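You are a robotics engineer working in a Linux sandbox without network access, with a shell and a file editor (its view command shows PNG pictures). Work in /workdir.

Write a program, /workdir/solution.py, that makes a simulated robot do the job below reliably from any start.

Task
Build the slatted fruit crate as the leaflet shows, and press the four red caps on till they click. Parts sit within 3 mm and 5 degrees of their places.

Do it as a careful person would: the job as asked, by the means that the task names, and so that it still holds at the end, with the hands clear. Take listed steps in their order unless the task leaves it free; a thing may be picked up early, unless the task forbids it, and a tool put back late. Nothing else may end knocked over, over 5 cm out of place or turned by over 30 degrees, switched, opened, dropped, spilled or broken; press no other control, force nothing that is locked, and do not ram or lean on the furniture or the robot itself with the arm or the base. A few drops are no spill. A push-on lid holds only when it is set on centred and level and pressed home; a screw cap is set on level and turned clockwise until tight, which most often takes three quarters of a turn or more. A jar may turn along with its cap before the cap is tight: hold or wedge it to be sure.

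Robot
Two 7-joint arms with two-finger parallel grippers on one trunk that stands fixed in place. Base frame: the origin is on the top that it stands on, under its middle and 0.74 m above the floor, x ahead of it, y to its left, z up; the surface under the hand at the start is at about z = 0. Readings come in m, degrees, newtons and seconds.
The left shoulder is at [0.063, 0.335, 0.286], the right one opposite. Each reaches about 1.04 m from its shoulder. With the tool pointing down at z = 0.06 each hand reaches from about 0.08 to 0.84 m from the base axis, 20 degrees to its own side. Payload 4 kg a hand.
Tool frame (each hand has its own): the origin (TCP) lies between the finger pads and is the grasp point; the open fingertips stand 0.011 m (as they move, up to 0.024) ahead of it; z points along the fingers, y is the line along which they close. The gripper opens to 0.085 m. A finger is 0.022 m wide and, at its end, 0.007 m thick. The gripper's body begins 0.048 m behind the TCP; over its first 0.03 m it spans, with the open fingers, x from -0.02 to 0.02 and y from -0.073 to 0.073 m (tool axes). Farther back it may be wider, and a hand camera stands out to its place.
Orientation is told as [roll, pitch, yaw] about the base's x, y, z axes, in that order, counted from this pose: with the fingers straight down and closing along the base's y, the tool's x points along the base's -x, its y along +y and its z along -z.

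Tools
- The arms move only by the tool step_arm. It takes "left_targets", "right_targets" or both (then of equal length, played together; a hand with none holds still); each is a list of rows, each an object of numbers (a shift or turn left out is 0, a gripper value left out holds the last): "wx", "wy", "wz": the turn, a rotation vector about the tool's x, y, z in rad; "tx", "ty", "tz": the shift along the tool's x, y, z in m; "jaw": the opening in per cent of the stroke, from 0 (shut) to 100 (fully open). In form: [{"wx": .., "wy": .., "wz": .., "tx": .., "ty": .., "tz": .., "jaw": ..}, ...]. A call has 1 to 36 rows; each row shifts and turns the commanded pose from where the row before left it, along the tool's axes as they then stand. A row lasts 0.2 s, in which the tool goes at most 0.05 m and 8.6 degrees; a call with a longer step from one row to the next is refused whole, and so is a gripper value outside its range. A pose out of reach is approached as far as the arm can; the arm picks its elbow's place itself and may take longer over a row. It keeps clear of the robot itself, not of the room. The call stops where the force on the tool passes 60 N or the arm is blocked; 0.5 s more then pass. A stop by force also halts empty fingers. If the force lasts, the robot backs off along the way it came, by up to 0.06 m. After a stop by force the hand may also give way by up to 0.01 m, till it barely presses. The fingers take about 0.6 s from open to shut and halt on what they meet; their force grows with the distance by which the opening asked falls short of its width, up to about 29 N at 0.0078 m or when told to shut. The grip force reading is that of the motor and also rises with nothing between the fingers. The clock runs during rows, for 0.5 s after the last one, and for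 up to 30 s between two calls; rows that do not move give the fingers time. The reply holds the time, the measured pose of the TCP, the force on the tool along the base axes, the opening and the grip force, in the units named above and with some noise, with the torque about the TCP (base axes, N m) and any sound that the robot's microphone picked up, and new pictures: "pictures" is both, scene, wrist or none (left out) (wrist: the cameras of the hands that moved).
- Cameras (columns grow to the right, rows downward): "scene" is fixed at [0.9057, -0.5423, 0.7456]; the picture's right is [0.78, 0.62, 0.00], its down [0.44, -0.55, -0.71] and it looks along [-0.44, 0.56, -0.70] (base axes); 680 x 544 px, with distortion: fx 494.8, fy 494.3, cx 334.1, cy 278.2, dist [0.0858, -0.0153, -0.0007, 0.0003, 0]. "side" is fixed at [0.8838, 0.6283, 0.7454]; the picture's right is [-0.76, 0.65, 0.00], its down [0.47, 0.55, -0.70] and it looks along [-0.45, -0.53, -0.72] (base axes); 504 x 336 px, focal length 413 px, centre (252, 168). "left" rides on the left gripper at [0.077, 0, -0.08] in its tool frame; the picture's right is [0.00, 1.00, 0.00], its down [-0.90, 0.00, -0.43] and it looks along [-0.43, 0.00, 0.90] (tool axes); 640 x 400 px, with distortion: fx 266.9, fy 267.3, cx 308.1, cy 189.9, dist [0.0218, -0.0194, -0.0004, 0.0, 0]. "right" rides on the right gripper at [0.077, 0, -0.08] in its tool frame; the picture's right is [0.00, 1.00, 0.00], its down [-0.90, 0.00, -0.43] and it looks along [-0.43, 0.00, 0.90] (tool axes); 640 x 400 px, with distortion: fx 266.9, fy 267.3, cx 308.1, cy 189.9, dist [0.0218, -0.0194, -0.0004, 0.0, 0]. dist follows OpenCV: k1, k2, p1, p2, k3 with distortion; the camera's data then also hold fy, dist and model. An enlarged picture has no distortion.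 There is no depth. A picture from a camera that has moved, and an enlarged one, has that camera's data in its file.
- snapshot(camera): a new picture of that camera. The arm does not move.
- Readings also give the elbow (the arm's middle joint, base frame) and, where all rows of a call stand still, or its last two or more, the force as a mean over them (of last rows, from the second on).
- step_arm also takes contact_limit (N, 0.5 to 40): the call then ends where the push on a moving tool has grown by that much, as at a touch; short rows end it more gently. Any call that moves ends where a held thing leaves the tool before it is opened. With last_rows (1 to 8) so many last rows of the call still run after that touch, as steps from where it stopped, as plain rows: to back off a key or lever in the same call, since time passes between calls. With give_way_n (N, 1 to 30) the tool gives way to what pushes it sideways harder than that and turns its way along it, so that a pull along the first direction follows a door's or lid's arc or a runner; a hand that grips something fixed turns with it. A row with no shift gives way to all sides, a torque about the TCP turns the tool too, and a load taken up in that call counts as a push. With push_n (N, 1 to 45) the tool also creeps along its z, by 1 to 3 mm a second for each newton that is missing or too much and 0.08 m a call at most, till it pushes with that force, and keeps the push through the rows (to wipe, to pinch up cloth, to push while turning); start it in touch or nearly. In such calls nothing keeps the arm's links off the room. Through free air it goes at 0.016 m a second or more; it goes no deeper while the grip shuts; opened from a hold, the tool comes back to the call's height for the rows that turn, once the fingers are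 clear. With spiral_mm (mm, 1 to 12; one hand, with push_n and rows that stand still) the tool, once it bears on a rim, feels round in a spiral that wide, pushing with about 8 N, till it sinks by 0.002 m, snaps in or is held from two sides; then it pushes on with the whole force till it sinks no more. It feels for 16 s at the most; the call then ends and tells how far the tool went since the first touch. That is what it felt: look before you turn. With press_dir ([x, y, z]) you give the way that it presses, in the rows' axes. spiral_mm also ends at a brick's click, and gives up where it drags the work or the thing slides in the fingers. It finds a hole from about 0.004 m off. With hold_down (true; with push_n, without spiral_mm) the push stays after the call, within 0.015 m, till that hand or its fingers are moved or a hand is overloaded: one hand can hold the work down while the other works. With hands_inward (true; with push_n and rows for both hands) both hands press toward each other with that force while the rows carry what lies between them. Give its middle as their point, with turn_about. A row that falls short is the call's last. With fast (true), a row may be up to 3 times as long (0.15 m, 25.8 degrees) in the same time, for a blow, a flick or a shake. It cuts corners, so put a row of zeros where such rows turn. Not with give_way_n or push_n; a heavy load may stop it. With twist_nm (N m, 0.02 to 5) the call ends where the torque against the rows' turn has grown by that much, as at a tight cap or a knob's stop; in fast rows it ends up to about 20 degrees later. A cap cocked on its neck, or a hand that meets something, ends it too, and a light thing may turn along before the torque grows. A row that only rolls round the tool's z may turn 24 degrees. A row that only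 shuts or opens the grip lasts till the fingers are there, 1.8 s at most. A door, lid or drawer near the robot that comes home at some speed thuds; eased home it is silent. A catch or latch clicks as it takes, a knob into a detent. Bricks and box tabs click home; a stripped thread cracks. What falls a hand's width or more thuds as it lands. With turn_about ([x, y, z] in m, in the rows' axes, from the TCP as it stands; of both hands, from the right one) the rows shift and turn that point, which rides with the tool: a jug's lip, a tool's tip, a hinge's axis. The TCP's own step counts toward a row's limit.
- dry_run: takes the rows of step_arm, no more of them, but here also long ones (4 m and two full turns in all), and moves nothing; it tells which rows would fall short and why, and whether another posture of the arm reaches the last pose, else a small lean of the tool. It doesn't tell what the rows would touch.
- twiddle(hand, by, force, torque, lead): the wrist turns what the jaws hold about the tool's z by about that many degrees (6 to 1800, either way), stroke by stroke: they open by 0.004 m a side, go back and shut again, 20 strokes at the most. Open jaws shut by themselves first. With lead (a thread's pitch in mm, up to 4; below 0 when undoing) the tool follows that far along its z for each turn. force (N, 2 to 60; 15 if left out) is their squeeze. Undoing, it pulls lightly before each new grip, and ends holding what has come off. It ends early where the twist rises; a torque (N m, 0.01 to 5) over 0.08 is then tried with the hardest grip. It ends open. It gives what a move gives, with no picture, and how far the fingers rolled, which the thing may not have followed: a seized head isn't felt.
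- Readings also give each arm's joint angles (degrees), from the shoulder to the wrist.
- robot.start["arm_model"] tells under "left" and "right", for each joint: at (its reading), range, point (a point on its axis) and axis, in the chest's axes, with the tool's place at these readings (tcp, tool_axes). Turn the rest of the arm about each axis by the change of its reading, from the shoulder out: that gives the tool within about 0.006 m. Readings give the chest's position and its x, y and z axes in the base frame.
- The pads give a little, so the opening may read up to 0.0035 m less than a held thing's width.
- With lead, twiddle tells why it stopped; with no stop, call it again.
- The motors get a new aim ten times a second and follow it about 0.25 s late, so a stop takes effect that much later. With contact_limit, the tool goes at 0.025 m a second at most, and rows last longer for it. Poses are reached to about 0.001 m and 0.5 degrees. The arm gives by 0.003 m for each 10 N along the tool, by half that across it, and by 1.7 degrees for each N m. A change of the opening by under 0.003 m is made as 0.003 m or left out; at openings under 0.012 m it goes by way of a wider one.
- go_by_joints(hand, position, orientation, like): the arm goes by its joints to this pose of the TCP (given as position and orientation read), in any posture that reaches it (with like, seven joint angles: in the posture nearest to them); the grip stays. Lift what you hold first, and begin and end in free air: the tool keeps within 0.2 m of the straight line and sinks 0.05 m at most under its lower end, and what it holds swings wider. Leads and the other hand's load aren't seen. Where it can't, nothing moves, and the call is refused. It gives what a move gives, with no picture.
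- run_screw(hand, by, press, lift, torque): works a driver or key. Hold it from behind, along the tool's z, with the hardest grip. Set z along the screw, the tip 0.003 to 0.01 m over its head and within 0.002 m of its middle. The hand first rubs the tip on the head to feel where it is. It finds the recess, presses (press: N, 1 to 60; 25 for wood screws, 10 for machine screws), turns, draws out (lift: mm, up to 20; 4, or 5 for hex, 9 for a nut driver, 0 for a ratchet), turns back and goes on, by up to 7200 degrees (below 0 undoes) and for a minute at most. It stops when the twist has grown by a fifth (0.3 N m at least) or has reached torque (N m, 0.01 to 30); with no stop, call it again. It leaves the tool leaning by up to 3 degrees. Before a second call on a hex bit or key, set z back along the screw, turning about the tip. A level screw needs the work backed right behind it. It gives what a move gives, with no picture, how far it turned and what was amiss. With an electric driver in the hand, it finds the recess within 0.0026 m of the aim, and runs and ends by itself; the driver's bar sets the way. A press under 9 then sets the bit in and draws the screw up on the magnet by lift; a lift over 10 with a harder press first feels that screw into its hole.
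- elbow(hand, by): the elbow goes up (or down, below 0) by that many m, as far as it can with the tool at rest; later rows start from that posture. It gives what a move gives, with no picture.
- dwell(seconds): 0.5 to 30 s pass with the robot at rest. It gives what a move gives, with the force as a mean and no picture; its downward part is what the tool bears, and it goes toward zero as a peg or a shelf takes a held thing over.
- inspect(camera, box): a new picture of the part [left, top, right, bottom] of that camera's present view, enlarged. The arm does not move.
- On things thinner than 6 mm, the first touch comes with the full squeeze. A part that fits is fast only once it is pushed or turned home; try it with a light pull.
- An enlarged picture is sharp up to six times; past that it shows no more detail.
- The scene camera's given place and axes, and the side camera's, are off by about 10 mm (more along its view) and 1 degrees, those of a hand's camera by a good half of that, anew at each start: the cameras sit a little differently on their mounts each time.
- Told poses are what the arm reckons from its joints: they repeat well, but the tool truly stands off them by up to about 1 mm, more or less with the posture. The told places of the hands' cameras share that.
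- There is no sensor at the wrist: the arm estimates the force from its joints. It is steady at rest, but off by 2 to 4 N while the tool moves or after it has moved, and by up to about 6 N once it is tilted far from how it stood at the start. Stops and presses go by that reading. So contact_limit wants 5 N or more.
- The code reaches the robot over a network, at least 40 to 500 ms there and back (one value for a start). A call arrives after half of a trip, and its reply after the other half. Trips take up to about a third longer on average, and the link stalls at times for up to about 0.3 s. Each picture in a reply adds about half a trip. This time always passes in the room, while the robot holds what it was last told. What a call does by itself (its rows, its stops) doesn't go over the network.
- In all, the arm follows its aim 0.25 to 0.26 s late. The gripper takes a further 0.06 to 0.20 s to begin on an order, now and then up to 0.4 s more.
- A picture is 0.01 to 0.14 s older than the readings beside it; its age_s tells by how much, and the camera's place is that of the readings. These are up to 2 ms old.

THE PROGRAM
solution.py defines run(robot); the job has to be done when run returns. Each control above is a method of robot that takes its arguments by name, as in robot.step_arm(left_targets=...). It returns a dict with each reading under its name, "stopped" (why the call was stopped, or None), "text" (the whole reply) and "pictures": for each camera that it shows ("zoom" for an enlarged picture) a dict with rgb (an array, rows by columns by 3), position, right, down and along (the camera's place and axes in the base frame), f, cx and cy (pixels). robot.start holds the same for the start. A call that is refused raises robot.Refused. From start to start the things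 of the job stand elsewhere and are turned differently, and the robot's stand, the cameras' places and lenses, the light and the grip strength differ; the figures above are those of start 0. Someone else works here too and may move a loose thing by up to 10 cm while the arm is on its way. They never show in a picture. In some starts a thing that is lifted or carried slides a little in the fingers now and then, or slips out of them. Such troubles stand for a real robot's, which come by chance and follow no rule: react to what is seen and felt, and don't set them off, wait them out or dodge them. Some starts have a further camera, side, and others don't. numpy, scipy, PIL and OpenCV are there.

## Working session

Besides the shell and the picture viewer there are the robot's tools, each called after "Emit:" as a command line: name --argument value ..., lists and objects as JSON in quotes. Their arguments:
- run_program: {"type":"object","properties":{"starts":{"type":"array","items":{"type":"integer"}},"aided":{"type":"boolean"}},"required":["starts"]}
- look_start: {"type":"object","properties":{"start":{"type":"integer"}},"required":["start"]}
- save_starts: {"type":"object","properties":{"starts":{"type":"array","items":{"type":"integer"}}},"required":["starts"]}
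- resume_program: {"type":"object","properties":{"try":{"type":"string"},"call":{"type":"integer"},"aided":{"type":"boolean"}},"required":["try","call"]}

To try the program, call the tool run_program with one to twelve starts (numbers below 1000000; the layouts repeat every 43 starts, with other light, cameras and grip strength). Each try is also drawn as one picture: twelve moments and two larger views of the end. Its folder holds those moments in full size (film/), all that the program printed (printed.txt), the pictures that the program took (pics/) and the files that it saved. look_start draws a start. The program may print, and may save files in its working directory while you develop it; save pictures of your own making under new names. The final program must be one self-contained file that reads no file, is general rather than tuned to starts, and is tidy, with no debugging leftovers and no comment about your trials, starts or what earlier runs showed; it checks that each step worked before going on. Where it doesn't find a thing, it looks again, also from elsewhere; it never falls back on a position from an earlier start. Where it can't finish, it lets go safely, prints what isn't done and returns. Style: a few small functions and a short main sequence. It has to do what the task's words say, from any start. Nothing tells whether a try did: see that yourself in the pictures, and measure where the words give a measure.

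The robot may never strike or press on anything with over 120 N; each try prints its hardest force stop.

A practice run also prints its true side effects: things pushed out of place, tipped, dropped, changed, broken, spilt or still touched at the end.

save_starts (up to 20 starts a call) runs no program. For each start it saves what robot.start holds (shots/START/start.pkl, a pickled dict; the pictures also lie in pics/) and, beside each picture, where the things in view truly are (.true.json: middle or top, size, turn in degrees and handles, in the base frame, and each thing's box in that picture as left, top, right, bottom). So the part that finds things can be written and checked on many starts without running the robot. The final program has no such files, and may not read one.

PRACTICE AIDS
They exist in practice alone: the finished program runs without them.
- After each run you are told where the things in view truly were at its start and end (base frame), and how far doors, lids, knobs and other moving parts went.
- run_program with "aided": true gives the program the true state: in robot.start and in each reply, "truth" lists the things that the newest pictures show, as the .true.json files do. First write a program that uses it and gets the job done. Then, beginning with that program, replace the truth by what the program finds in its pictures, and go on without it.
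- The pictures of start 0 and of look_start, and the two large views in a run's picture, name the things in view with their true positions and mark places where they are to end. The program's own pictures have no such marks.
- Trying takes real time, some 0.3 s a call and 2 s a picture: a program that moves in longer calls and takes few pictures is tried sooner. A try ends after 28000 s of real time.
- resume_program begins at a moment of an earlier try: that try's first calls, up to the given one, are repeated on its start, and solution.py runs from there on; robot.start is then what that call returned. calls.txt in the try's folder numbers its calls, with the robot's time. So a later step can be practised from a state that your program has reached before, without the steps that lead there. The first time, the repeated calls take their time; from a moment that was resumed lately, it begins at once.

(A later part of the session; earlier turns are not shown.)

Emit:
run_program --starts '[95,96,99,106,107,108,110,111,112,113,114,115]'

```text
start 95: the program ran to its end; ended at 2245 s after 950 calls; force stops 0; side effects: none; picture: runs/033_start95/film.png
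truly, at the start (base frame, m): crate bottom frame middle [0.464, 0.072, 0.01], turned 86.0 degrees; floor slat middle [0.623, -0.299, 0.02], turned 92.0 degrees; corner post middle [0.585, 0.252, 0.062], turned 90.0 degrees; long side slat middle [0.508, -0.222, 0.028], turned 92.0 degrees; green end slat middle [0.51, 0.33, 0.028], turned 90.0 degrees; floor slat middle [0.621, -0.245, 0.02], turned 92.0 degrees; corner post middle [0.585, 0.304, 0.062], turned 90.0 degrees; long side slat middle [0.473, -0.223, 0.028], turned 92.0 degrees; green end slat middle [0.475, 0.33, 0.028], turned 90.0 degrees; floor slat middle [0.62, -0.191, 0.02], turned 92.0 degrees; corner post middle [0.545, 0.362, 0.06], turned -168.0 degrees; long side slat middle [0.438, -0.224, 0.028], turned 92.0 degrees; green end slat middle [0.44, 0.33, 0.028], turned 90.0 degrees; floor slat middle [0.618, -0.137, 0.02], turned 92.0 degrees; corner post middle [0.373, 0.405, 0.052], turned 169.0 degrees; long side slat middle [0.403, -0.225, 0.028], turned 92.0 degrees
truly, at the end (base frame, m): crate bottom frame middle [0.464, 0.072, 0.01], turned 86.0 degrees; floor slat middle [0.459, -0.003, 0.016], turned 86.0 degrees; corner post middle [0.544, -0.048, 0.058], turned 86.0 degrees; long side slat middle [0.552, 0.067, 0.08], turned -94.0 degrees; green end slat middle [0.472, 0.186, 0.08], turned 176.0 degrees; floor slat middle [0.463, 0.047, 0.016], turned 86.0 degrees; corner post middle [0.37, -0.037, 0.058], turned 86.0 degrees; long side slat middle [0.552, 0.067, 0.04], turned 86.0 degrees; green end slat middle [0.458, -0.042, 0.04], turned 176.0 degrees; floor slat middle [0.466, 0.097, 0.016], turned 86.0 degrees; corner post middle [0.385, 0.192, 0.058], turned 176.0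 degrees; long side slat middle [0.378, 0.078, 0.04], turned 86.0 degrees; green end slat middle [0.472, 0.187, 0.04], turned 176.0 degrees; floor slat middle [0.469, 0.147, 0.016], turned 86.0 degrees; corner post middle [0.559, 0.181, 0.058], turned 176.0 degrees; long side slat middle [0.378, 0.078, 0.08], turned 86.0 degrees
Setback: the floor slat slipped out of the fingers
Setback: the green slat slipped out of the fingers
Setback: the long slat slipped out of the fingers

start 96: the program ran to its end; ended at 2123 s after 907 calls; force stops 0; side effects: none; picture: runs/033_start96/film.png
truly, at the start (base frame, m): crate bottom frame middle [0.516, -0.079, 0.01], turned 86.0 degrees; floor slat middle [0.623, -0.456, 0.02], turned 90.0 degrees; corner post middle [0.585, 0.102, 0.062], turned 90.0 degrees; long side slat middle [0.51, -0.375, 0.028], turned 90.0 degrees; green end slat middle [0.51, 0.18, 0.028], turned 90.0 degrees; floor slat middle [0.623, -0.402, 0.02], turned 90.0 degrees; corner post middle [0.675, 0.308, 0.052], turned 79.0 degrees; long side slat middle [0.475, -0.375, 0.028], turned 90.0 degrees; green end slat middle [0.475, 0.18, 0.028], turned 90.0 degrees; floor slat middle [0.623, -0.348, 0.02], turned 90.0 degrees; corner post middle [0.544, 0.204, 0.06], turned 53.0 degrees; long side slat middle [0.44, -0.375, 0.028], turned 90.0 degrees; green end slat middle [0.44, 0.18, 0.028], turned 90.0 degrees; floor slat middle [0.623, -0.294, 0.02], turned 90.0 degrees; corner post middle [0.592, 0.298, 0.052], turned -178.0 degrees; long side slat middle [0.405, -0.375, 0.028], turned 90.0 degrees
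truly, at the end (base frame, m): crate bottom frame middle [0.517, -0.08, 0.01], turned 87.0 degrees; floor slat middle [0.515, -0.104, 0.016], turned 87.0 degrees; corner post middle [0.611, 0.03, 0.058], turned 86.0 degrees; long side slat middle [0.604, -0.085, 0.08], turned -93.0 degrees; green end slat middle [0.509, -0.195, 0.08], turned -4.0 degrees; floor slat middle [0.512, -0.154, 0.016], turned 86.0 degrees; corner post middle [0.597, -0.2, 0.058], turned 87.0 degrees; long side slat middle [0.43, -0.074, 0.08], turned -93.0 degrees; green end slat middle [0.524, 0.035, 0.08], turned 176.0 degrees; floor slat middle [0.518, -0.054, 0.016], turned 86.0 degrees; corner post middle [0.423, -0.189, 0.058], turned 87.0 degrees; long side slat middle [0.43, -0.074, 0.04], turned -93.0 degrees; green end slat middle [0.51, -0.194, 0.04], turned -4.0 degrees; floor slat middle [0.521, -0.005, 0.016], turned 87.0 degrees; corner post middle [0.437, 0.04, 0.058], turned 176.0 degrees; long side slat middle [0.603, -0.085, 0.04], turned -94.0 degrees
Setback: the cap is no longer where it was
Setback: the cap slipped out of the fingers

start 99: the program ran to its end; ended at 2502 s after 993 calls; force stops 0; side effects: none; picture: runs/033_start99/film.png
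truly, at the start (base frame, m): crate bottom frame middle [0.444, -0.076, 0.01], turned -175.0 degrees; floor slat middle [0.565, -0.406, 0.02], turned 93.0 degrees; corner post middle [0.66, 0.169, 0.025], turned -99.0 degrees; long side slat middle [0.449, -0.331, 0.028], turned 93.0 degrees; green end slat middle [0.46, 0.23, 0.028], turned 90.0 degrees; floor slat middle [0.563, -0.352, 0.02], turned 93.0 degrees; corner post middle [0.535, 0.204, 0.062], turned 90.0 degrees; long side slat middle [0.414, -0.332, 0.028], turned 93.0 degrees; green end slat middle [0.425, 0.23, 0.028], turned 90.0 degrees; floor slat middle [0.56, -0.298, 0.02], turned 93.0 degrees; corner post middle [0.47, 0.403, 0.013], turned 175.0 degrees; long side slat middle [0.379, -0.334, 0.028], turned 93.0 degrees; green end slat middle [0.39, 0.23, 0.028], turned 90.0 degrees; floor slat middle [0.558, -0.244, 0.02], turned 93.0 degrees; corner post middle [0.624, 0.307, 0.021], turned 172.0 degrees; long side slat middle [0.344, -0.335, 0.028], turned 93.0 degrees
truly, at the end (base frame, m): crate bottom frame middle [0.444, -0.076, 0.01], turned -175.0 degrees; floor slat middle [0.519, -0.069, 0.016], turned -175.0 degrees; corner post middle [0.337, -0.172, 0.058], turned -175.0 degrees; long side slat middle [0.452, -0.161, 0.08], turned -175.0 degrees; green end slat middle [0.33, -0.086, 0.08], turned 95.0 degrees; floor slat middle [0.469, -0.074, 0.016], turned -175.0 degrees; corner post middle [0.552, 0.02, 0.058], turned 95.0 degrees; long side slat middle [0.438, 0.011, 0.08], turned -175.0 degrees; green end slat middle [0.56, -0.067, 0.08], turned 95.0 degrees; floor slat middle [0.419, -0.078, 0.016], turned -176.0 degrees; corner post middle [0.322, 0.002, 0.058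], turned 6.0 degrees; long side slat middle [0.452, -0.162, 0.04], turned -175.0 degrees; green end slat middle [0.33, -0.085, 0.04], turned 95.0 degrees; floor slat middle [0.369, -0.082, 0.016], turned -175.0 degrees; corner post middle [0.566, -0.153, 0.058], turned -85.0 degrees; long side slat middle [0.438, 0.011, 0.04], turned -175.0 degrees
Setback: the cap slipped out of the fingers
Setback: the cap slipped out of the fingers
Setback: there is no way to get a cap to its seat

start 106: the program ran to its end; ended at 2010 s after 868 calls; force stops 0; side effects: none; picture: runs/033_start106/film.png
truly, at the start (base frame, m): crate bottom frame middle [0.488, -0.129, 0.01], turned 87.0 degrees; floor slat middle [0.623, -0.506, 0.02], turned 90.0 degrees; corner post middle [0.545, 0.086, 0.021], turned 177.0 degrees; long side slat middle [0.51, -0.425, 0.028], turned 90.0 degrees; green end slat middle [0.509, 0.13, 0.028], turned 90.0 degrees; floor slat middle [0.623, -0.452, 0.02], turned 90.0 degrees; corner post middle [0.536, 0.242, 0.052], turned 120.0 degrees; long side slat middle [0.475, -0.425, 0.028], turned 90.0 degrees; green end slat middle [0.475, 0.13, 0.028], turned 90.0 degrees; floor slat middle [0.623, -0.398, 0.02], turned 90.0 degrees; corner post middle [0.585, 0.156, 0.062], turned 90.0 degrees; long side slat middle [0.44, -0.425, 0.028], turned 90.0 degrees; green end slat middle [0.44, 0.13, 0.028], turned 90.0 degrees; floor slat middle [0.623, -0.344, 0.02], turned 90.0 degrees; corner post middle [0.585, 0.208, 0.062], turned 90.0 degrees; long side slat middle [0.405, -0.425, 0.028], turned 90.0 degrees
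truly, at the end (base frame, m): crate bottom frame middle [0.488, -0.129, 0.01], turned 87.0 degrees; floor slat middle [0.484, -0.203, 0.016], turned 87.0 degrees; corner post middle [0.57, -0.248, 0.058], turned -3.0 degrees; long side slat middle [0.576, -0.133, 0.08], turned -93.0 degrees; green end slat middle [0.483, -0.244, 0.08], turned -3.0 degrees; floor slat middle [0.487, -0.153, 0.016], turned 87.0 degrees; corner post middle [0.408, -0.01, 0.058], turned 177.0 degrees; long side slat middle [0.402, -0.125, 0.08], turned -93.0 degrees; green end slat middle [0.495, -0.014, 0.08], turned 177.0 degrees; floor slat middle [0.49, -0.104, 0.016], turned 87.0 degrees; corner post middle [0.581, -0.018, 0.058], turned 87.0 degrees; long side slat middle [0.576, -0.133, 0.04], turned -93.0 degrees; green end slat middle [0.483, -0.244, 0.04], turned -3.0 degrees; floor slat middle [0.492, -0.054, 0.016], turned 87.0 degrees; corner post middle [0.396, -0.239, 0.058], turned 86.0 degrees; long side slat middle [0.402, -0.125, 0.04], turned -93.0 degrees
Setback: the cap slipped out of the fingers

start 107: the program ran to its end; ended at 2048 s after 877 calls; force stops 0; side effects: none; picture: runs/033_start107/film.png
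truly, at the start (base frame, m): crate bottom frame middle [0.448, -0.088, 0.01], turned -80.0 degrees; floor slat middle [0.573, -0.456, 0.02], turned 90.0 degrees; corner post middle [0.61, 0.056, 0.052], turned -6.0 degrees; long side slat middle [0.46, -0.375, 0.028], turned 90.0 degrees; green end slat middle [0.46, 0.18, 0.028], turned 90.0 degrees; floor slat middle [0.573, -0.402, 0.02], turned 90.0 degrees; corner post middle [0.535, 0.154, 0.062], turned 90.0 degrees; long side slat middle [0.425, -0.375, 0.028], turned 90.0 degrees; green end slat middle [0.425, 0.18, 0.028], turned 90.0 degrees; floor slat middle [0.573, -0.348, 0.02], turned 90.0 degrees; corner post middle [0.619, 0.318, 0.052], turned -17.0 degrees; long side slat middle [0.39, -0.375, 0.028], turned 90.0 degrees; green end slat middle [0.39, 0.18, 0.028], turned 90.0 degrees; floor slat middle [0.573, -0.294, 0.02], turned 90.0 degrees; corner post middle [0.556, 0.298, 0.052], turned 35.0 degrees; long side slat middle [0.355, -0.375, 0.028], turned 90.0 degrees
truly, at the end (base frame, m): crate bottom frame middle [0.448, -0.088, 0.01], turned -80.0 degrees; floor slat middle [0.435, -0.014, 0.016], turned 100.0 degrees; corner post middle [0.554, -0.185, 0.058], turned 10.0 degrees; long side slat middle [0.534, -0.073, 0.08], turned 100.0 degrees; green end slat middle [0.428, 0.025, 0.08], turned -170.0 degrees; floor slat middle [0.444, -0.063, 0.016], turned 100.0 degrees; corner post middle [0.514, 0.041, 0.058], turned 100.0 degrees; long side slat middle [0.363, -0.103, 0.08], turned -80.0 degrees; green end slat middle [0.469, -0.201, 0.08], turned 10.0 degrees; floor slat middle [0.453, -0.112, 0.016], turned 100.0 degrees; corner post middle [0.383, -0.216, 0.058],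 turned 10.0 degrees; long side slat middle [0.363, -0.103, 0.04], turned -80.0 degrees; green end slat middle [0.428, 0.026, 0.04], turned 10.0 degrees; floor slat middle [0.462, -0.161, 0.016], turned 100.0 degrees; corner post middle [0.343, 0.01, 0.058], turned 10.0 degrees; long side slat middle [0.534, -0.072, 0.04], turned -80.0 degrees
Setback: the long slat slipped out of the fingers
Setback: the cap is no longer where it was

start 108: the program ran to its end; ended at 1969 s after 881 calls; force stops 0; side effects: none; picture: runs/033_start108/film.png
truly, at the start (base frame, m): crate bottom frame middle [0.532, 0.051, 0.01], turned -18.0 degrees; floor slat middle [0.623, -0.306, 0.02], turned 90.0 degrees; corner post middle [0.574, 0.239, 0.062], turned 89.0 degrees; long side slat middle [0.51, -0.225, 0.028], turned 90.0 degrees; green end slat middle [0.501, 0.319, 0.028], turned 89.0 degrees; floor slat middle [0.623, -0.252, 0.02], turned 90.0 degrees; corner post middle [0.648, 0.449, 0.013], turned -83.0 degrees; long side slat middle [0.475, -0.225, 0.028], turned 90.0 degrees; green end slat middle [0.466, 0.32, 0.028], turned 89.0 degrees; floor slat middle [0.623, -0.198, 0.02], turned 90.0 degrees; corner post middle [0.659, 0.527, 0.013], turned 79.0 degrees; long side slat middle [0.44, -0.225, 0.028], turned 90.0 degrees; green end slat middle [0.431, 0.321, 0.028], turned 89.0 degrees; floor slat middle [0.623, -0.144, 0.02], turned 90.0 degrees; corner post middle [0.539, 0.402, 0.06], turned -104.0 degrees; long side slat middle [0.405, -0.225, 0.028], turned 90.0 degrees
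truly, at the end (base frame, m): crate bottom frame middle [0.532, 0.052, 0.01], turned -18.0 degrees; floor slat middle [0.461, 0.075, 0.016], turned 162.0 degrees; corner post middle [0.669, 0.098, 0.058], turned 72.0 degrees; long side slat middle [0.506, -0.03, 0.08], turned -18.0 degrees; green end slat middle [0.424, 0.088, 0.08], turned 72.0 degrees; floor slat middle [0.508, 0.059, 0.016], turned 161.0 degrees; corner post middle [0.396, 0.005, 0.058], turned 162.0 degrees; long side slat middle [0.56, 0.134, 0.08], turned 162.0 degrees; green end slat middle [0.642, 0.016, 0.08], turned 72.0 degrees; floor slat middle [0.556, 0.044, 0.016], turned 162.0 degrees; corner post middle [0.451, 0.17, 0.058], turned 72.0 degrees; long side slat middle [0.506, -0.03, 0.04], turned -18.0 degrees; green end slat middle [0.642, 0.016, 0.04], turned 72.0 degrees; floor slat middle [0.604, 0.028, 0.016], turned 162.0 degrees; corner post middle [0.615, -0.067, 0.058], turned -108.0 degrees; long side slat middle [0.56, 0.134, 0.04], turned 162.0 degrees
Setback: the post slipped out of the fingers

start 110: the program ran to its end; ended at 2008 s after 881 calls; force stops 0; side effects: none; picture: runs/033_start110/film.png
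truly, at the start (base frame, m): crate bottom frame middle [0.547, -0.046, 0.01], turned 92.0 degrees; floor slat middle [0.618, -0.4, 0.02], turned 95.0 degrees; corner post middle [0.513, 0.12, 0.052], turned -85.0 degrees; long side slat middle [0.498, -0.329, 0.028], turned 95.0 degrees; green end slat middle [0.51, 0.23, 0.028], turned 90.0 degrees; floor slat middle [0.613, -0.346, 0.02], turned 95.0 degrees; corner post middle [0.585, 0.204, 0.062], turned 90.0 degrees; long side slat middle [0.463, -0.332, 0.028], turned 95.0 degrees; green end slat middle [0.475, 0.23, 0.028], turned 90.0 degrees; floor slat middle [0.608, -0.292, 0.02], turned 95.0 degrees; corner post middle [0.541, 0.416, 0.013], turned 176.0 degrees; long side slat middle [0.428, -0.335, 0.028], turned 95.0 degrees; green end slat middle [0.44, 0.23, 0.028], turned 90.0 degrees; floor slat middle [0.603, -0.238, 0.02], turned 95.0 degrees; corner post middle [0.609, 0.357, 0.052], turned 57.0 degrees; long side slat middle [0.393, -0.338, 0.028], turned 95.0 degrees
truly, at the end (base frame, m): crate bottom frame middle [0.547, -0.046, 0.01], turned 92.0 degrees; floor slat middle [0.548, -0.071, 0.016], turned 92.0 degrees; corner post middle [0.638, -0.159, 0.058], turned -88.0 degrees; long side slat middle [0.461, -0.049, 0.08], turned -88.0 degrees; green end slat middle [0.545, 0.068, 0.08], turned -178.0 degrees; floor slat middle [0.547, -0.022, 0.016], turned 92.0 degrees; corner post middle [0.631, 0.071, 0.058], turned -178.0 degrees; long side slat middle [0.634, -0.045, 0.08], turned -88.0 degrees; green end slat middle [0.551, -0.16, 0.08], turned 2.0 degrees; floor slat middle [0.545, 0.028, 0.016], turned 92.0 degrees; corner post middle [0.457, 0.066, 0.058], turned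 2.0 degrees; long side slat middle [0.461, -0.049, 0.04], turned -88.0 degrees; green end slat middle [0.544, 0.069, 0.04], turned -178.0 degrees; floor slat middle [0.55, -0.121, 0.016], turned 92.0 degrees; corner post middle [0.464, -0.164, 0.058], turned 92.0 degrees; long side slat middle [0.635, -0.043, 0.04], turned -88.0 degrees
Setback: the post slipped out of the fingers

start 111: the program ran to its end; ended at 2665 s after 1024 calls; force stops 0; side effects: none; picture: runs/033_start111/film.png
truly, at the start (base frame, m): crate bottom frame middle [0.546, 0.018, 0.01], turned 0.0 degrees; floor slat middle [0.623, -0.306, 0.02], turned 90.0 degrees; corner post middle [0.499, 0.178, 0.013], turned 84.0 degrees; long side slat middle [0.51, -0.225, 0.028], turned 90.0 degrees; green end slat middle [0.51, 0.33, 0.028], turned 90.0 degrees; floor slat middle [0.623, -0.252, 0.02], turned 90.0 degrees; corner post middle [0.54, 0.32, 0.06], turned -4.0 degrees; long side slat middle [0.475, -0.225, 0.028], turned 90.0 degrees; green end slat middle [0.475, 0.33, 0.028], turned 90.0 degrees; floor slat middle [0.623, -0.198, 0.02], turned 90.0 degrees; corner post middle [0.58, 0.454, 0.052], turned 175.0 degrees; long side slat middle [0.44, -0.225, 0.028], turned 90.0 degrees; green end slat middle [0.44, 0.33, 0.028], turned 90.0 degrees; floor slat middle [0.623, -0.144, 0.02], turned 90.0 degrees; corner post middle [0.553, 0.402, 0.06], turned -99.0 degrees; long side slat middle [0.405, -0.225, 0.028], turned 90.0 degrees
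truly, at the end (base frame, m): crate bottom frame middle [0.547, 0.018, 0.01], turned 1.0 degrees; floor slat middle [0.622, 0.02, 0.016], turned -179.0 degrees; corner post middle [0.661, 0.107, 0.058], turned 1.0 degrees; long side slat middle [0.546, 0.106, 0.08], turned 1.0 degrees; green end slat middle [0.662, 0.02, 0.04], turned 91.0 degrees; floor slat middle [0.472, 0.018, 0.016], turned -179.0 degrees; corner post middle [0.431, 0.103, 0.058], turned 2.0 degrees; long side slat middle [0.548, -0.068, 0.08], turned 1.0 degrees; green end slat middle [0.662, 0.02, 0.08], turned 91.0 degrees; floor slat middle [0.522, 0.018, 0.016], turned -179.0 degrees; corner post middle [0.663, -0.067, 0.058], turned -180.0 degrees; long side slat middle [0.546, 0.106, 0.04], turned 1.0 degrees; green end slat middle [0.432, 0.017, 0.04], turned 91.0 degrees; floor slat middle [0.571, 0.018, 0.016], turned -179.0 degrees; corner post middle [0.433, -0.07, 0.058], turned -89.0 degrees; long side slat middle [0.548, -0.068, 0.04], turned 1.0 degrees
Setback: the floor slat slipped out of the fingers
Setback: there is no way to get a floor slat to its seat
Setback: the floor slat is no longer where it was
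Setback: there is no way to get a floor slat to its seat

start 112: the program ran to its end; ended at 2197 s after 948 calls; force stops 0; side effects: none; picture: runs/033_start112/film.png
truly, at the start (base frame, m): crate bottom frame middle [0.489, -0.037, 0.01], turned 91.0 degrees; floor slat middle [0.623, -0.406, 0.02], turned 90.0 degrees; corner post middle [0.684, 0.137, 0.021], turned 103.0 degrees; long side slat middle [0.51, -0.325, 0.028], turned 90.0 degrees; green end slat middle [0.51, 0.23, 0.028], turned 90.0 degrees; floor slat middle [0.623, -0.352, 0.02], turned 90.0 degrees; corner post middle [0.552, 0.212, 0.06], turned -106.0 degrees; long side slat middle [0.475, -0.325, 0.028], turned 90.0 degrees; green end slat middle [0.475, 0.23, 0.028], turned 90.0 degrees; floor slat middle [0.623, -0.298, 0.02], turned 90.0 degrees; corner post middle [0.663, 0.271, 0.021], turned -95.0 degrees; long side slat middle [0.44, -0.325, 0.028], turned 90.0 degrees; green end slat middle [0.44, 0.23, 0.028], turned 90.0 degrees; floor slat middle [0.623, -0.244, 0.02], turned 90.0 degrees; corner post middle [0.684, 0.362, 0.052], turned -77.0 degrees; long side slat middle [0.405, -0.325, 0.028], turned 90.0 degrees
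truly, at the end (base frame, m): crate bottom frame middle [0.489, -0.037, 0.01], turned 91.0 degrees; floor slat middle [0.488, 0.038, 0.016], turned 91.0 degrees; corner post middle [0.404, -0.153, 0.058], turned -89.0 degrees; long side slat middle [0.576, -0.035, 0.08], turned 91.0 degrees; green end slat middle [0.491, -0.151, 0.08], turned -179.0 degrees; floor slat middle [0.489, -0.012, 0.016], turned 91.0 degrees; corner post middle [0.4, 0.076, 0.058], turned -89.0 degrees; long side slat middle [0.402, -0.038, 0.08], turned 91.0 degrees; green end slat middle [0.487, 0.078, 0.08], turned -179.0 degrees; floor slat middle [0.49, -0.062, 0.016], turned 91.0 degrees; corner post middle [0.578, -0.15, 0.058], turned -179.0 degrees; long side slat middle [0.576, -0.035, 0.04], turned 91.0 degrees; green end slat middle [0.491, -0.152, 0.04], turned -179.0 degrees; floor slat middle [0.49, -0.112, 0.016], turned 91.0 degrees; corner post middle [0.574, 0.079, 0.058], turned -89.0 degrees; long side slat middle [0.402, -0.038, 0.04], turned 91.0 degrees
Setback: the cap is no longer where it was
Setback: the cap slipped out of the fingers

start 113: the program ran to its end; ended at 2209 s after 930 calls; force stops 0; side effects: none; picture: runs/033_start113/film.png
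truly, at the start (base frame, m): crate bottom frame middle [0.51, 0.056, 0.01], turned -180.0 degrees; floor slat middle [0.573, -0.306, 0.02], turned 90.0 degrees; corner post middle [0.5, 0.237, 0.06], turned 70.0 degrees; long side slat middle [0.46, -0.225, 0.028], turned 90.0 degrees; green end slat middle [0.46, 0.33, 0.028], turned 90.0 degrees; floor slat middle [0.573, -0.252, 0.02], turned 90.0 degrees; corner post middle [0.323, 0.348, 0.052], turned 18.0 degrees; long side slat middle [0.425, -0.225, 0.028], turned 90.0 degrees; green end slat middle [0.425, 0.33, 0.028], turned 90.0 degrees; floor slat middle [0.573, -0.198, 0.02], turned 90.0 degrees; corner post middle [0.495, 0.365, 0.06], turned 103.0 degrees; long side slat middle [0.39, -0.225, 0.028], turned 90.0 degrees; green end slat middle [0.39, 0.33, 0.028], turned 90.0 degrees; floor slat middle [0.573, -0.144, 0.02], turned 90.0 degrees; corner post middle [0.563, 0.514, 0.013], turned -22.0 degrees; long side slat middle [0.355, -0.225, 0.028], turned 90.0 degrees
truly, at the end (base frame, m): crate bottom frame middle [0.508, 0.055, 0.01], turned -179.0 degrees; floor slat middle [0.582, 0.056, 0.016], turned -179.0 degrees; corner post middle [0.624, -0.03, 0.058], turned 91.0 degrees; long side slat middle [0.508, 0.142, 0.08], turned 1.0 degrees; green end slat middle [0.624, 0.057, 0.04], turned 90.0 degrees; floor slat middle [0.533, 0.055, 0.016], turned -179.0 degrees; corner post middle [0.392, 0.141, 0.058], turned 1.0 degrees; long side slat middle [0.509, -0.031, 0.08], turned 1.0 degrees; green end slat middle [0.394, 0.054, 0.04], turned 91.0 degrees; floor slat middle [0.482, 0.055, 0.016], turned -179.0 degrees; corner post middle [0.394, -0.033, 0.058], turned 91.0 degrees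; long side slat middle [0.507, 0.142, 0.04], turned 1.0 degrees; green end slat middle [0.394, 0.054, 0.08], turned 91.0 degrees; floor slat middle [0.433, 0.054, 0.016], turned -179.0 degrees; corner post middle [0.622, 0.143, 0.058], turned -179.0 degrees; long side slat middle [0.51, -0.031, 0.04], turned 1.0 degrees
Setback: the green slat slipped out of the fingers
Setback: the long slat slipped out of the fingers

start 114: the program ran to its end; ended at 2525 s after 978 calls; force stops 0; side effects: none; picture: runs/033_start114/film.png
truly, at the start (base frame, m): crate bottom frame middle [0.523, -0.037, 0.01], turned 87.0 degrees; floor slat middle [0.623, -0.406, 0.02], turned 90.0 degrees; corner post middle [0.585, 0.152, 0.062], turned 90.0 degrees; long side slat middle [0.51, -0.325, 0.028], turned 90.0 degrees; green end slat middle [0.51, 0.23, 0.028], turned 90.0 degrees; floor slat middle [0.623, -0.352, 0.02], turned 90.0 degrees; corner post middle [0.585, 0.204, 0.062], turned 90.0 degrees; long side slat middle [0.475, -0.325, 0.028], turned 90.0 degrees; green end slat middle [0.475, 0.23, 0.028], turned 90.0 degrees; floor slat middle [0.623, -0.298, 0.02], turned 90.0 degrees; corner post middle [0.681, 0.284, 0.021], turned 171.0 degrees; long side slat middle [0.44, -0.325, 0.028], turned 90.0 degrees; green end slat middle [0.44, 0.23, 0.028], turned 90.0 degrees; floor slat middle [0.623, -0.244, 0.02], turned 90.0 degrees; corner post middle [0.592, 0.344, 0.052], turned -146.0 degrees; long side slat middle [0.405, -0.325, 0.028], turned 90.0 degrees
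truly, at the end (base frame, m): crate bottom frame middle [0.535, -0.026, 0.01], turned 87.0 degrees; floor slat middle [0.531, -0.101, 0.016], turned 87.0 degrees; corner post middle [0.627, 0.085, 0.058], turned 87.0 degrees; long side slat middle [0.449, -0.022, 0.08], turned 87.0 degrees; green end slat middle [0.541, 0.088, 0.08], turned 177.0 degrees; floor slat middle [0.534, -0.05, 0.016], turned 87.0 degrees; corner post middle [0.443, -0.137, 0.058], turned 87.0 degrees; long side slat middle [0.622, -0.031, 0.08], turned 87.0 degrees; green end slat middle [0.53, -0.141, 0.08], turned 177.0 degrees; floor slat middle [0.536, -0.001, 0.016], turned 87.0 degrees; corner post middle [0.617, -0.145, 0.058], turned 87.0 degrees; long side slat middle [0.623, -0.03, 0.04], turned 87.0 degrees; green end slat middle [0.53, -0.141, 0.04], turned 177.0 degrees; floor slat middle [0.538, 0.05, 0.016], turned 87.0 degrees; corner post middle [0.453, 0.093, 0.058], turned 177.0 degrees; long side slat middle [0.449, -0.022, 0.04], turned 88.0 degrees
Setback: the cap slipped out of the fingers
Setback: there is no way to get a cap to its seat
Setback: there is no way to get a cap to its seat

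start 115: the program ran to its end; ended at 2200 s after 947 calls; force stops 0; side effects: none; picture: runs/033_start115/film.png
truly, at the start (base frame, m): crate bottom frame middle [0.476, 0.03, 0.01], turned 91.0 degrees; floor slat middle [0.623, -0.356, 0.02], turned 90.0 degrees; corner post middle [0.619, 0.112, 0.013], turned 172.0 degrees; long side slat middle [0.51, -0.275, 0.028], turned 90.0 degrees; green end slat middle [0.51, 0.28, 0.028], turned 90.0 degrees; floor slat middle [0.623, -0.302, 0.02], turned 90.0 degrees; corner post middle [0.547, 0.251, 0.06], turned 3.0 degrees; long side slat middle [0.475, -0.275, 0.028], turned 90.0 degrees; green end slat middle [0.475, 0.28, 0.028], turned 90.0 degrees; floor slat middle [0.623, -0.248, 0.02], turned 90.0 degrees; corner post middle [0.739, 0.25, 0.013], turned 159.0 degrees; long side slat middle [0.44, -0.275, 0.028], turned 90.0 degrees; green end slat middle [0.44, 0.28, 0.028], turned 90.0 degrees; floor slat middle [0.623, -0.194, 0.02], turned 90.0 degrees; corner post middle [0.533, 0.45, 0.013], turned -65.0 degrees; long side slat middle [0.405, -0.275, 0.028], turned 90.0 degrees
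truly, at the end (base frame, m): crate bottom frame middle [0.477, 0.03, 0.01], turned 91.0 degrees; floor slat middle [0.477, 0.006, 0.016], turned 91.0 degrees; corner post middle [0.563, 0.147, 0.058], turned -89.0 degrees; long side slat middle [0.389, 0.03, 0.08], turned 91.0 degrees; green end slat middle [0.479, -0.084, 0.08], turned -179.0 degrees; floor slat middle [0.478, -0.044, 0.016], turned 90.0 degrees; corner post middle [0.566, -0.083, 0.058], turned 0.0 degrees; long side slat middle [0.39, 0.03, 0.04], turned 91.0 degrees; green end slat middle [0.476, 0.146, 0.04], turned -179.0 degrees; floor slat middle [0.476, 0.106, 0.016], turned 91.0 degrees; corner post middle [0.388, 0.145, 0.058], turned 1.0 degrees; long side slat middle [0.564, 0.032, 0.04], turned 91.0 degrees; green end slat middle [0.478, -0.084, 0.04], turned -179.0 degrees; floor slat middle [0.477, 0.056, 0.016], turned 91.0 degrees; corner post middle [0.392, -0.085, 0.058], turned 91.0 degrees; long side slat middle [0.564, 0.032, 0.08], turned 91.0 degrees
Setback: the floor slat slipped out of the fingers
```

```bash
cd /workdir && ./E 033; grep -l "hardest press" runs/033*/printed.txt
```

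```text
== 033_start95
[48] reply stopped in row 5 (right hand): the held thing left the tool heard: thud
[49] SETBACK the floor slat slipped out of the fingers
[375] SETBACK the green slat slipped out of the fingers
[674] reply heard: thud
[674] DROPPED long slat [505.2 -191.2 143.2]
[674] SETBACK the long slat slipped out of the fingers
[950] DONE []
[950] end 3528 real s; cpu 377
== 033_start96
[657] SETBACK the cap is no longer where it was
[803] reply heard: thud
[803] DROPPED cap [670.8 34.8 162.9]
[803] SETBACK the cap slipped out of the fingers
[907] DONE []
[907] end 3353 real s; cpu 315
== 033_start99
[749] reply heard: thud
[749] DROPPED cap [605.9 334.3 162.4]
x2 [749] SETBACK the cap slipped out of the fingers
[879] MAKE ROOM by sliding cap [363.33 37.48 18.63] [13.24 33.48 0. ] [362.32 44.32 62.17] 8.43 [-14.84 -2.2 ]
[885] SETBACK there is no way to get a cap to its seat
[993] DONE []
[993] end 3789 real s; cpu 409
== 033_start106
[672] DROPPED cap [614. 51.9 159.9]
[672] SETBACK the cap slipped out of the fingers
[868] DONE []
[868] end 3276 real s; cpu 273
== 033_start107
[221] RETRY
[430] reply heard: thud
[430] DROPPED long slat [421.1 -390.4 175. ]
[430] SETBACK the long slat slipped out of the fingers
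[700] SETBACK the cap is no longer where it was
[877] DONE []
[877] end 3160 real s; cpu 313
== 033_start108
[229] reply heard: thud
[229] DROPPED post [552.8 286.8 226.8]
[229] SETBACK the post slipped out of the fingers
[881] DONE []
[881] end 3180 real s; cpu 322
== 033_start110
[227] reply heard: thud
[227] DROPPED post [585.2 205. 195.5]
[227] SETBACK the post slipped out of the fingers
[881] DONE []
[881] end 3283 real s; cpu 311
== 033_start111
[48] reply heard: thud
[48] DROPPED floor slat [546.2 -143.1 161.3]
[48] SETBACK the floor slat slipped out of the fingers
[83] MAKE ROOM floor slat [538.88 -141.72 24.2 ] 26.35 44
[90] set_down floor slat [528.69 -427.25 17.26] 48.36
[95] SETBACK there is no way to get a floor slat to its seat
[238] SETBACK the floor slat is no longer where it was
[273] MAKE ROOM floor slat [488.62 -379.07 4.61] 29.31 44
[280] set_down floor slat [595.21 -427.74 4.26] 37.79
[285] SETBACK there is no way to get a floor slat to its seat
[1024] DONE []
[1024] end 4000 real s; cpu 566
== 033_start112
[653] SETBACK the cap is no longer where it was
[744] reply heard: thud
[744] DROPPED cap [613.3 98.1 161.7]
[744] SETBACK the cap slipped out of the fingers
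[948] DONE []
[948] end 3471 real s; cpu 351
== 033_start113
[387] SETBACK the green slat slipped out of the fingers
[639] reply heard: thud
[639] DROPPED long slat [473. -138.7 174.7]
[639] SETBACK the long slat slipped out of the fingers
[930] DONE []
[930] end 3421 real s; cpu 334
== 033_start114
[739] reply heard: thud
[739] DROPPED cap [467.3 -76.5 164.8]
[739] SETBACK the cap slipped out of the fingers
[774] MAKE ROOM by sliding cap [456.13 -91.23 27.74] [17.03 16.91 0. ] [459.13 -90.96 59.4 ] -0.21 [-0.48 5.42
[780] SETBACK there is no way to get a cap to its seat
[817] MAKE ROOM by sliding cap [468.94 -78.92 28.38] [25.06 25.84 0. ] [476.27 -77.93 61.74] 0.71 [-1.69 15.72
[824] SETBACK there is no way to get a cap to its seat
[978] DONE []
[978] end 4498 real s; cpu 1007
== 033_start115
[48] reply heard: thud
[48] DROPPED floor slat [574.3 -252.7 161.8]
[48] SETBACK the floor slat slipped out of the fingers
x2 [301] RETRY
[947] DONE []
[947] end 3447 real s; cpu 336
```

View /workdir/runs/033_start114/film.png

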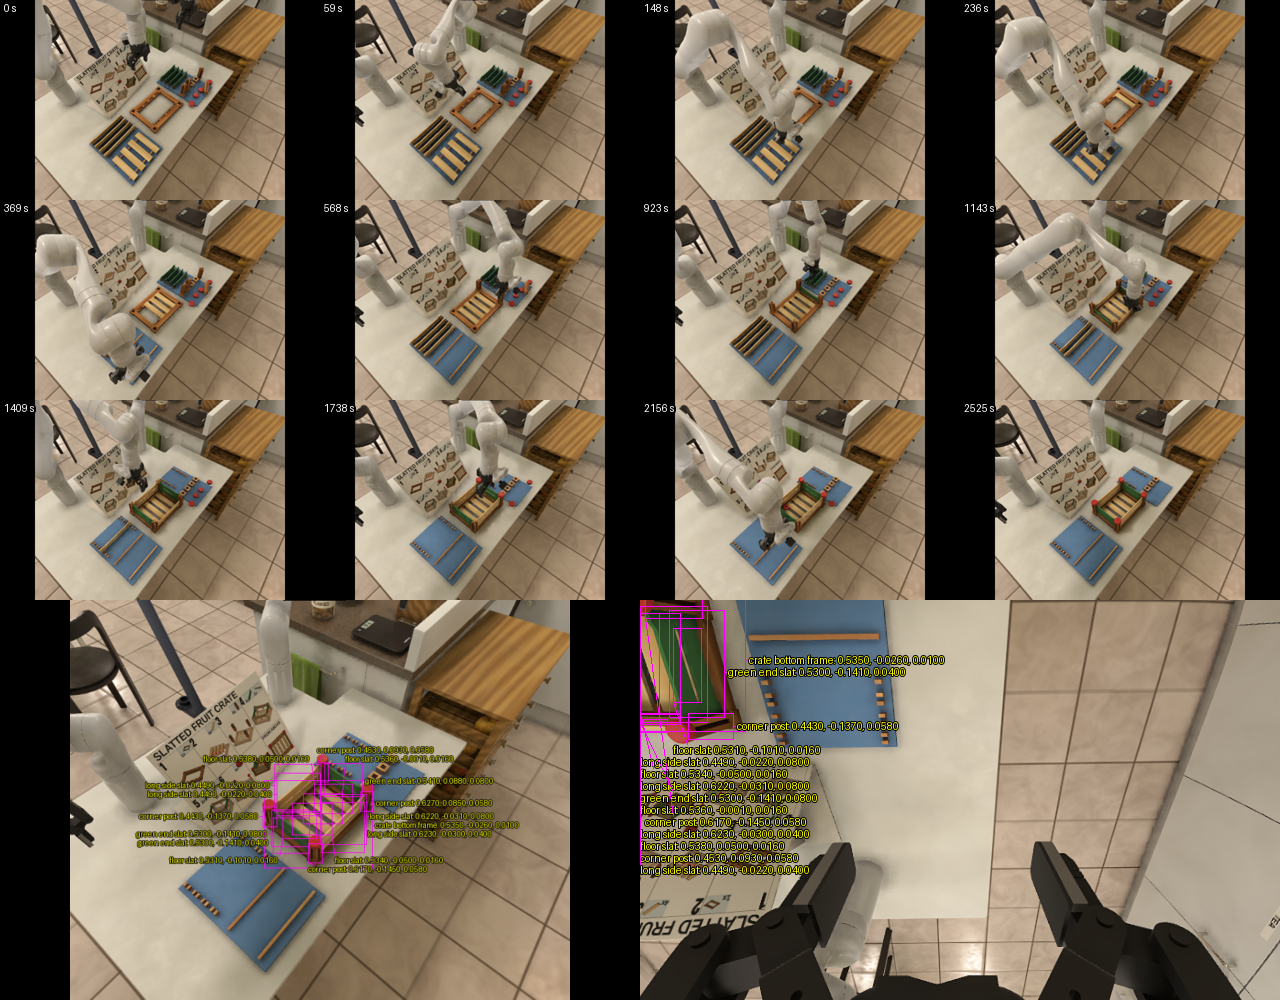

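```bash
cd /workdir && tar cf old/bak/final1.tar src && ./fin && cp solution.py old/final1.py && md5sum solution.py && grep -nE "log\(|show\(|open\(|pickle|print\(|truth|#" solution.py | grep -v "# -----"; python3 -m pyflakes solution.py 2>&1 | head; awk 'NF==0{b++; if(b>2) print FNR": 3 blanks"} NF{b=0}' solution.py
```

```text
1398 solution.py
5be1b0ca06163e37973a25e3d3e49123  solution.py
255:# Colours as log(red / green) and log(green / blue) against the table top, lit and shaded.
261:SURE = 0.5  # A thing is taken to be there when this share of its outline is seen.
273:        red, green, blue = np.log(smooth).transpose(2, 0, 1)
443:# Ways in which a thing may stand: the axes along which, and those about which, it is free.
616:WRIST, REACH = 309.5, 728  # From the TCP to the wrist, and at most from there to the shoulder.
617:CLEAR = 135  # Nothing on the table but the leaflet is as high as this.
618:POSTURE = [-20, 20, 0, 65, 0, 100, 20]  # From these joint angles an arm reaches the whole table.
769:Seat = namedtuple("Seat", "shape pose depth drop", defaults=[0])  # A part goes in by depth, the last drop by itself.
1263:PATIENCE = 8  # So many attempts may end at the same step.
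1384:        print(f"Setback: {setback}")
1396:        print("Not done: the hands are not clear")
1398:        print(f"Not done: {count} of the 4 {name}s")
python3.13: No module named pyflakes
```

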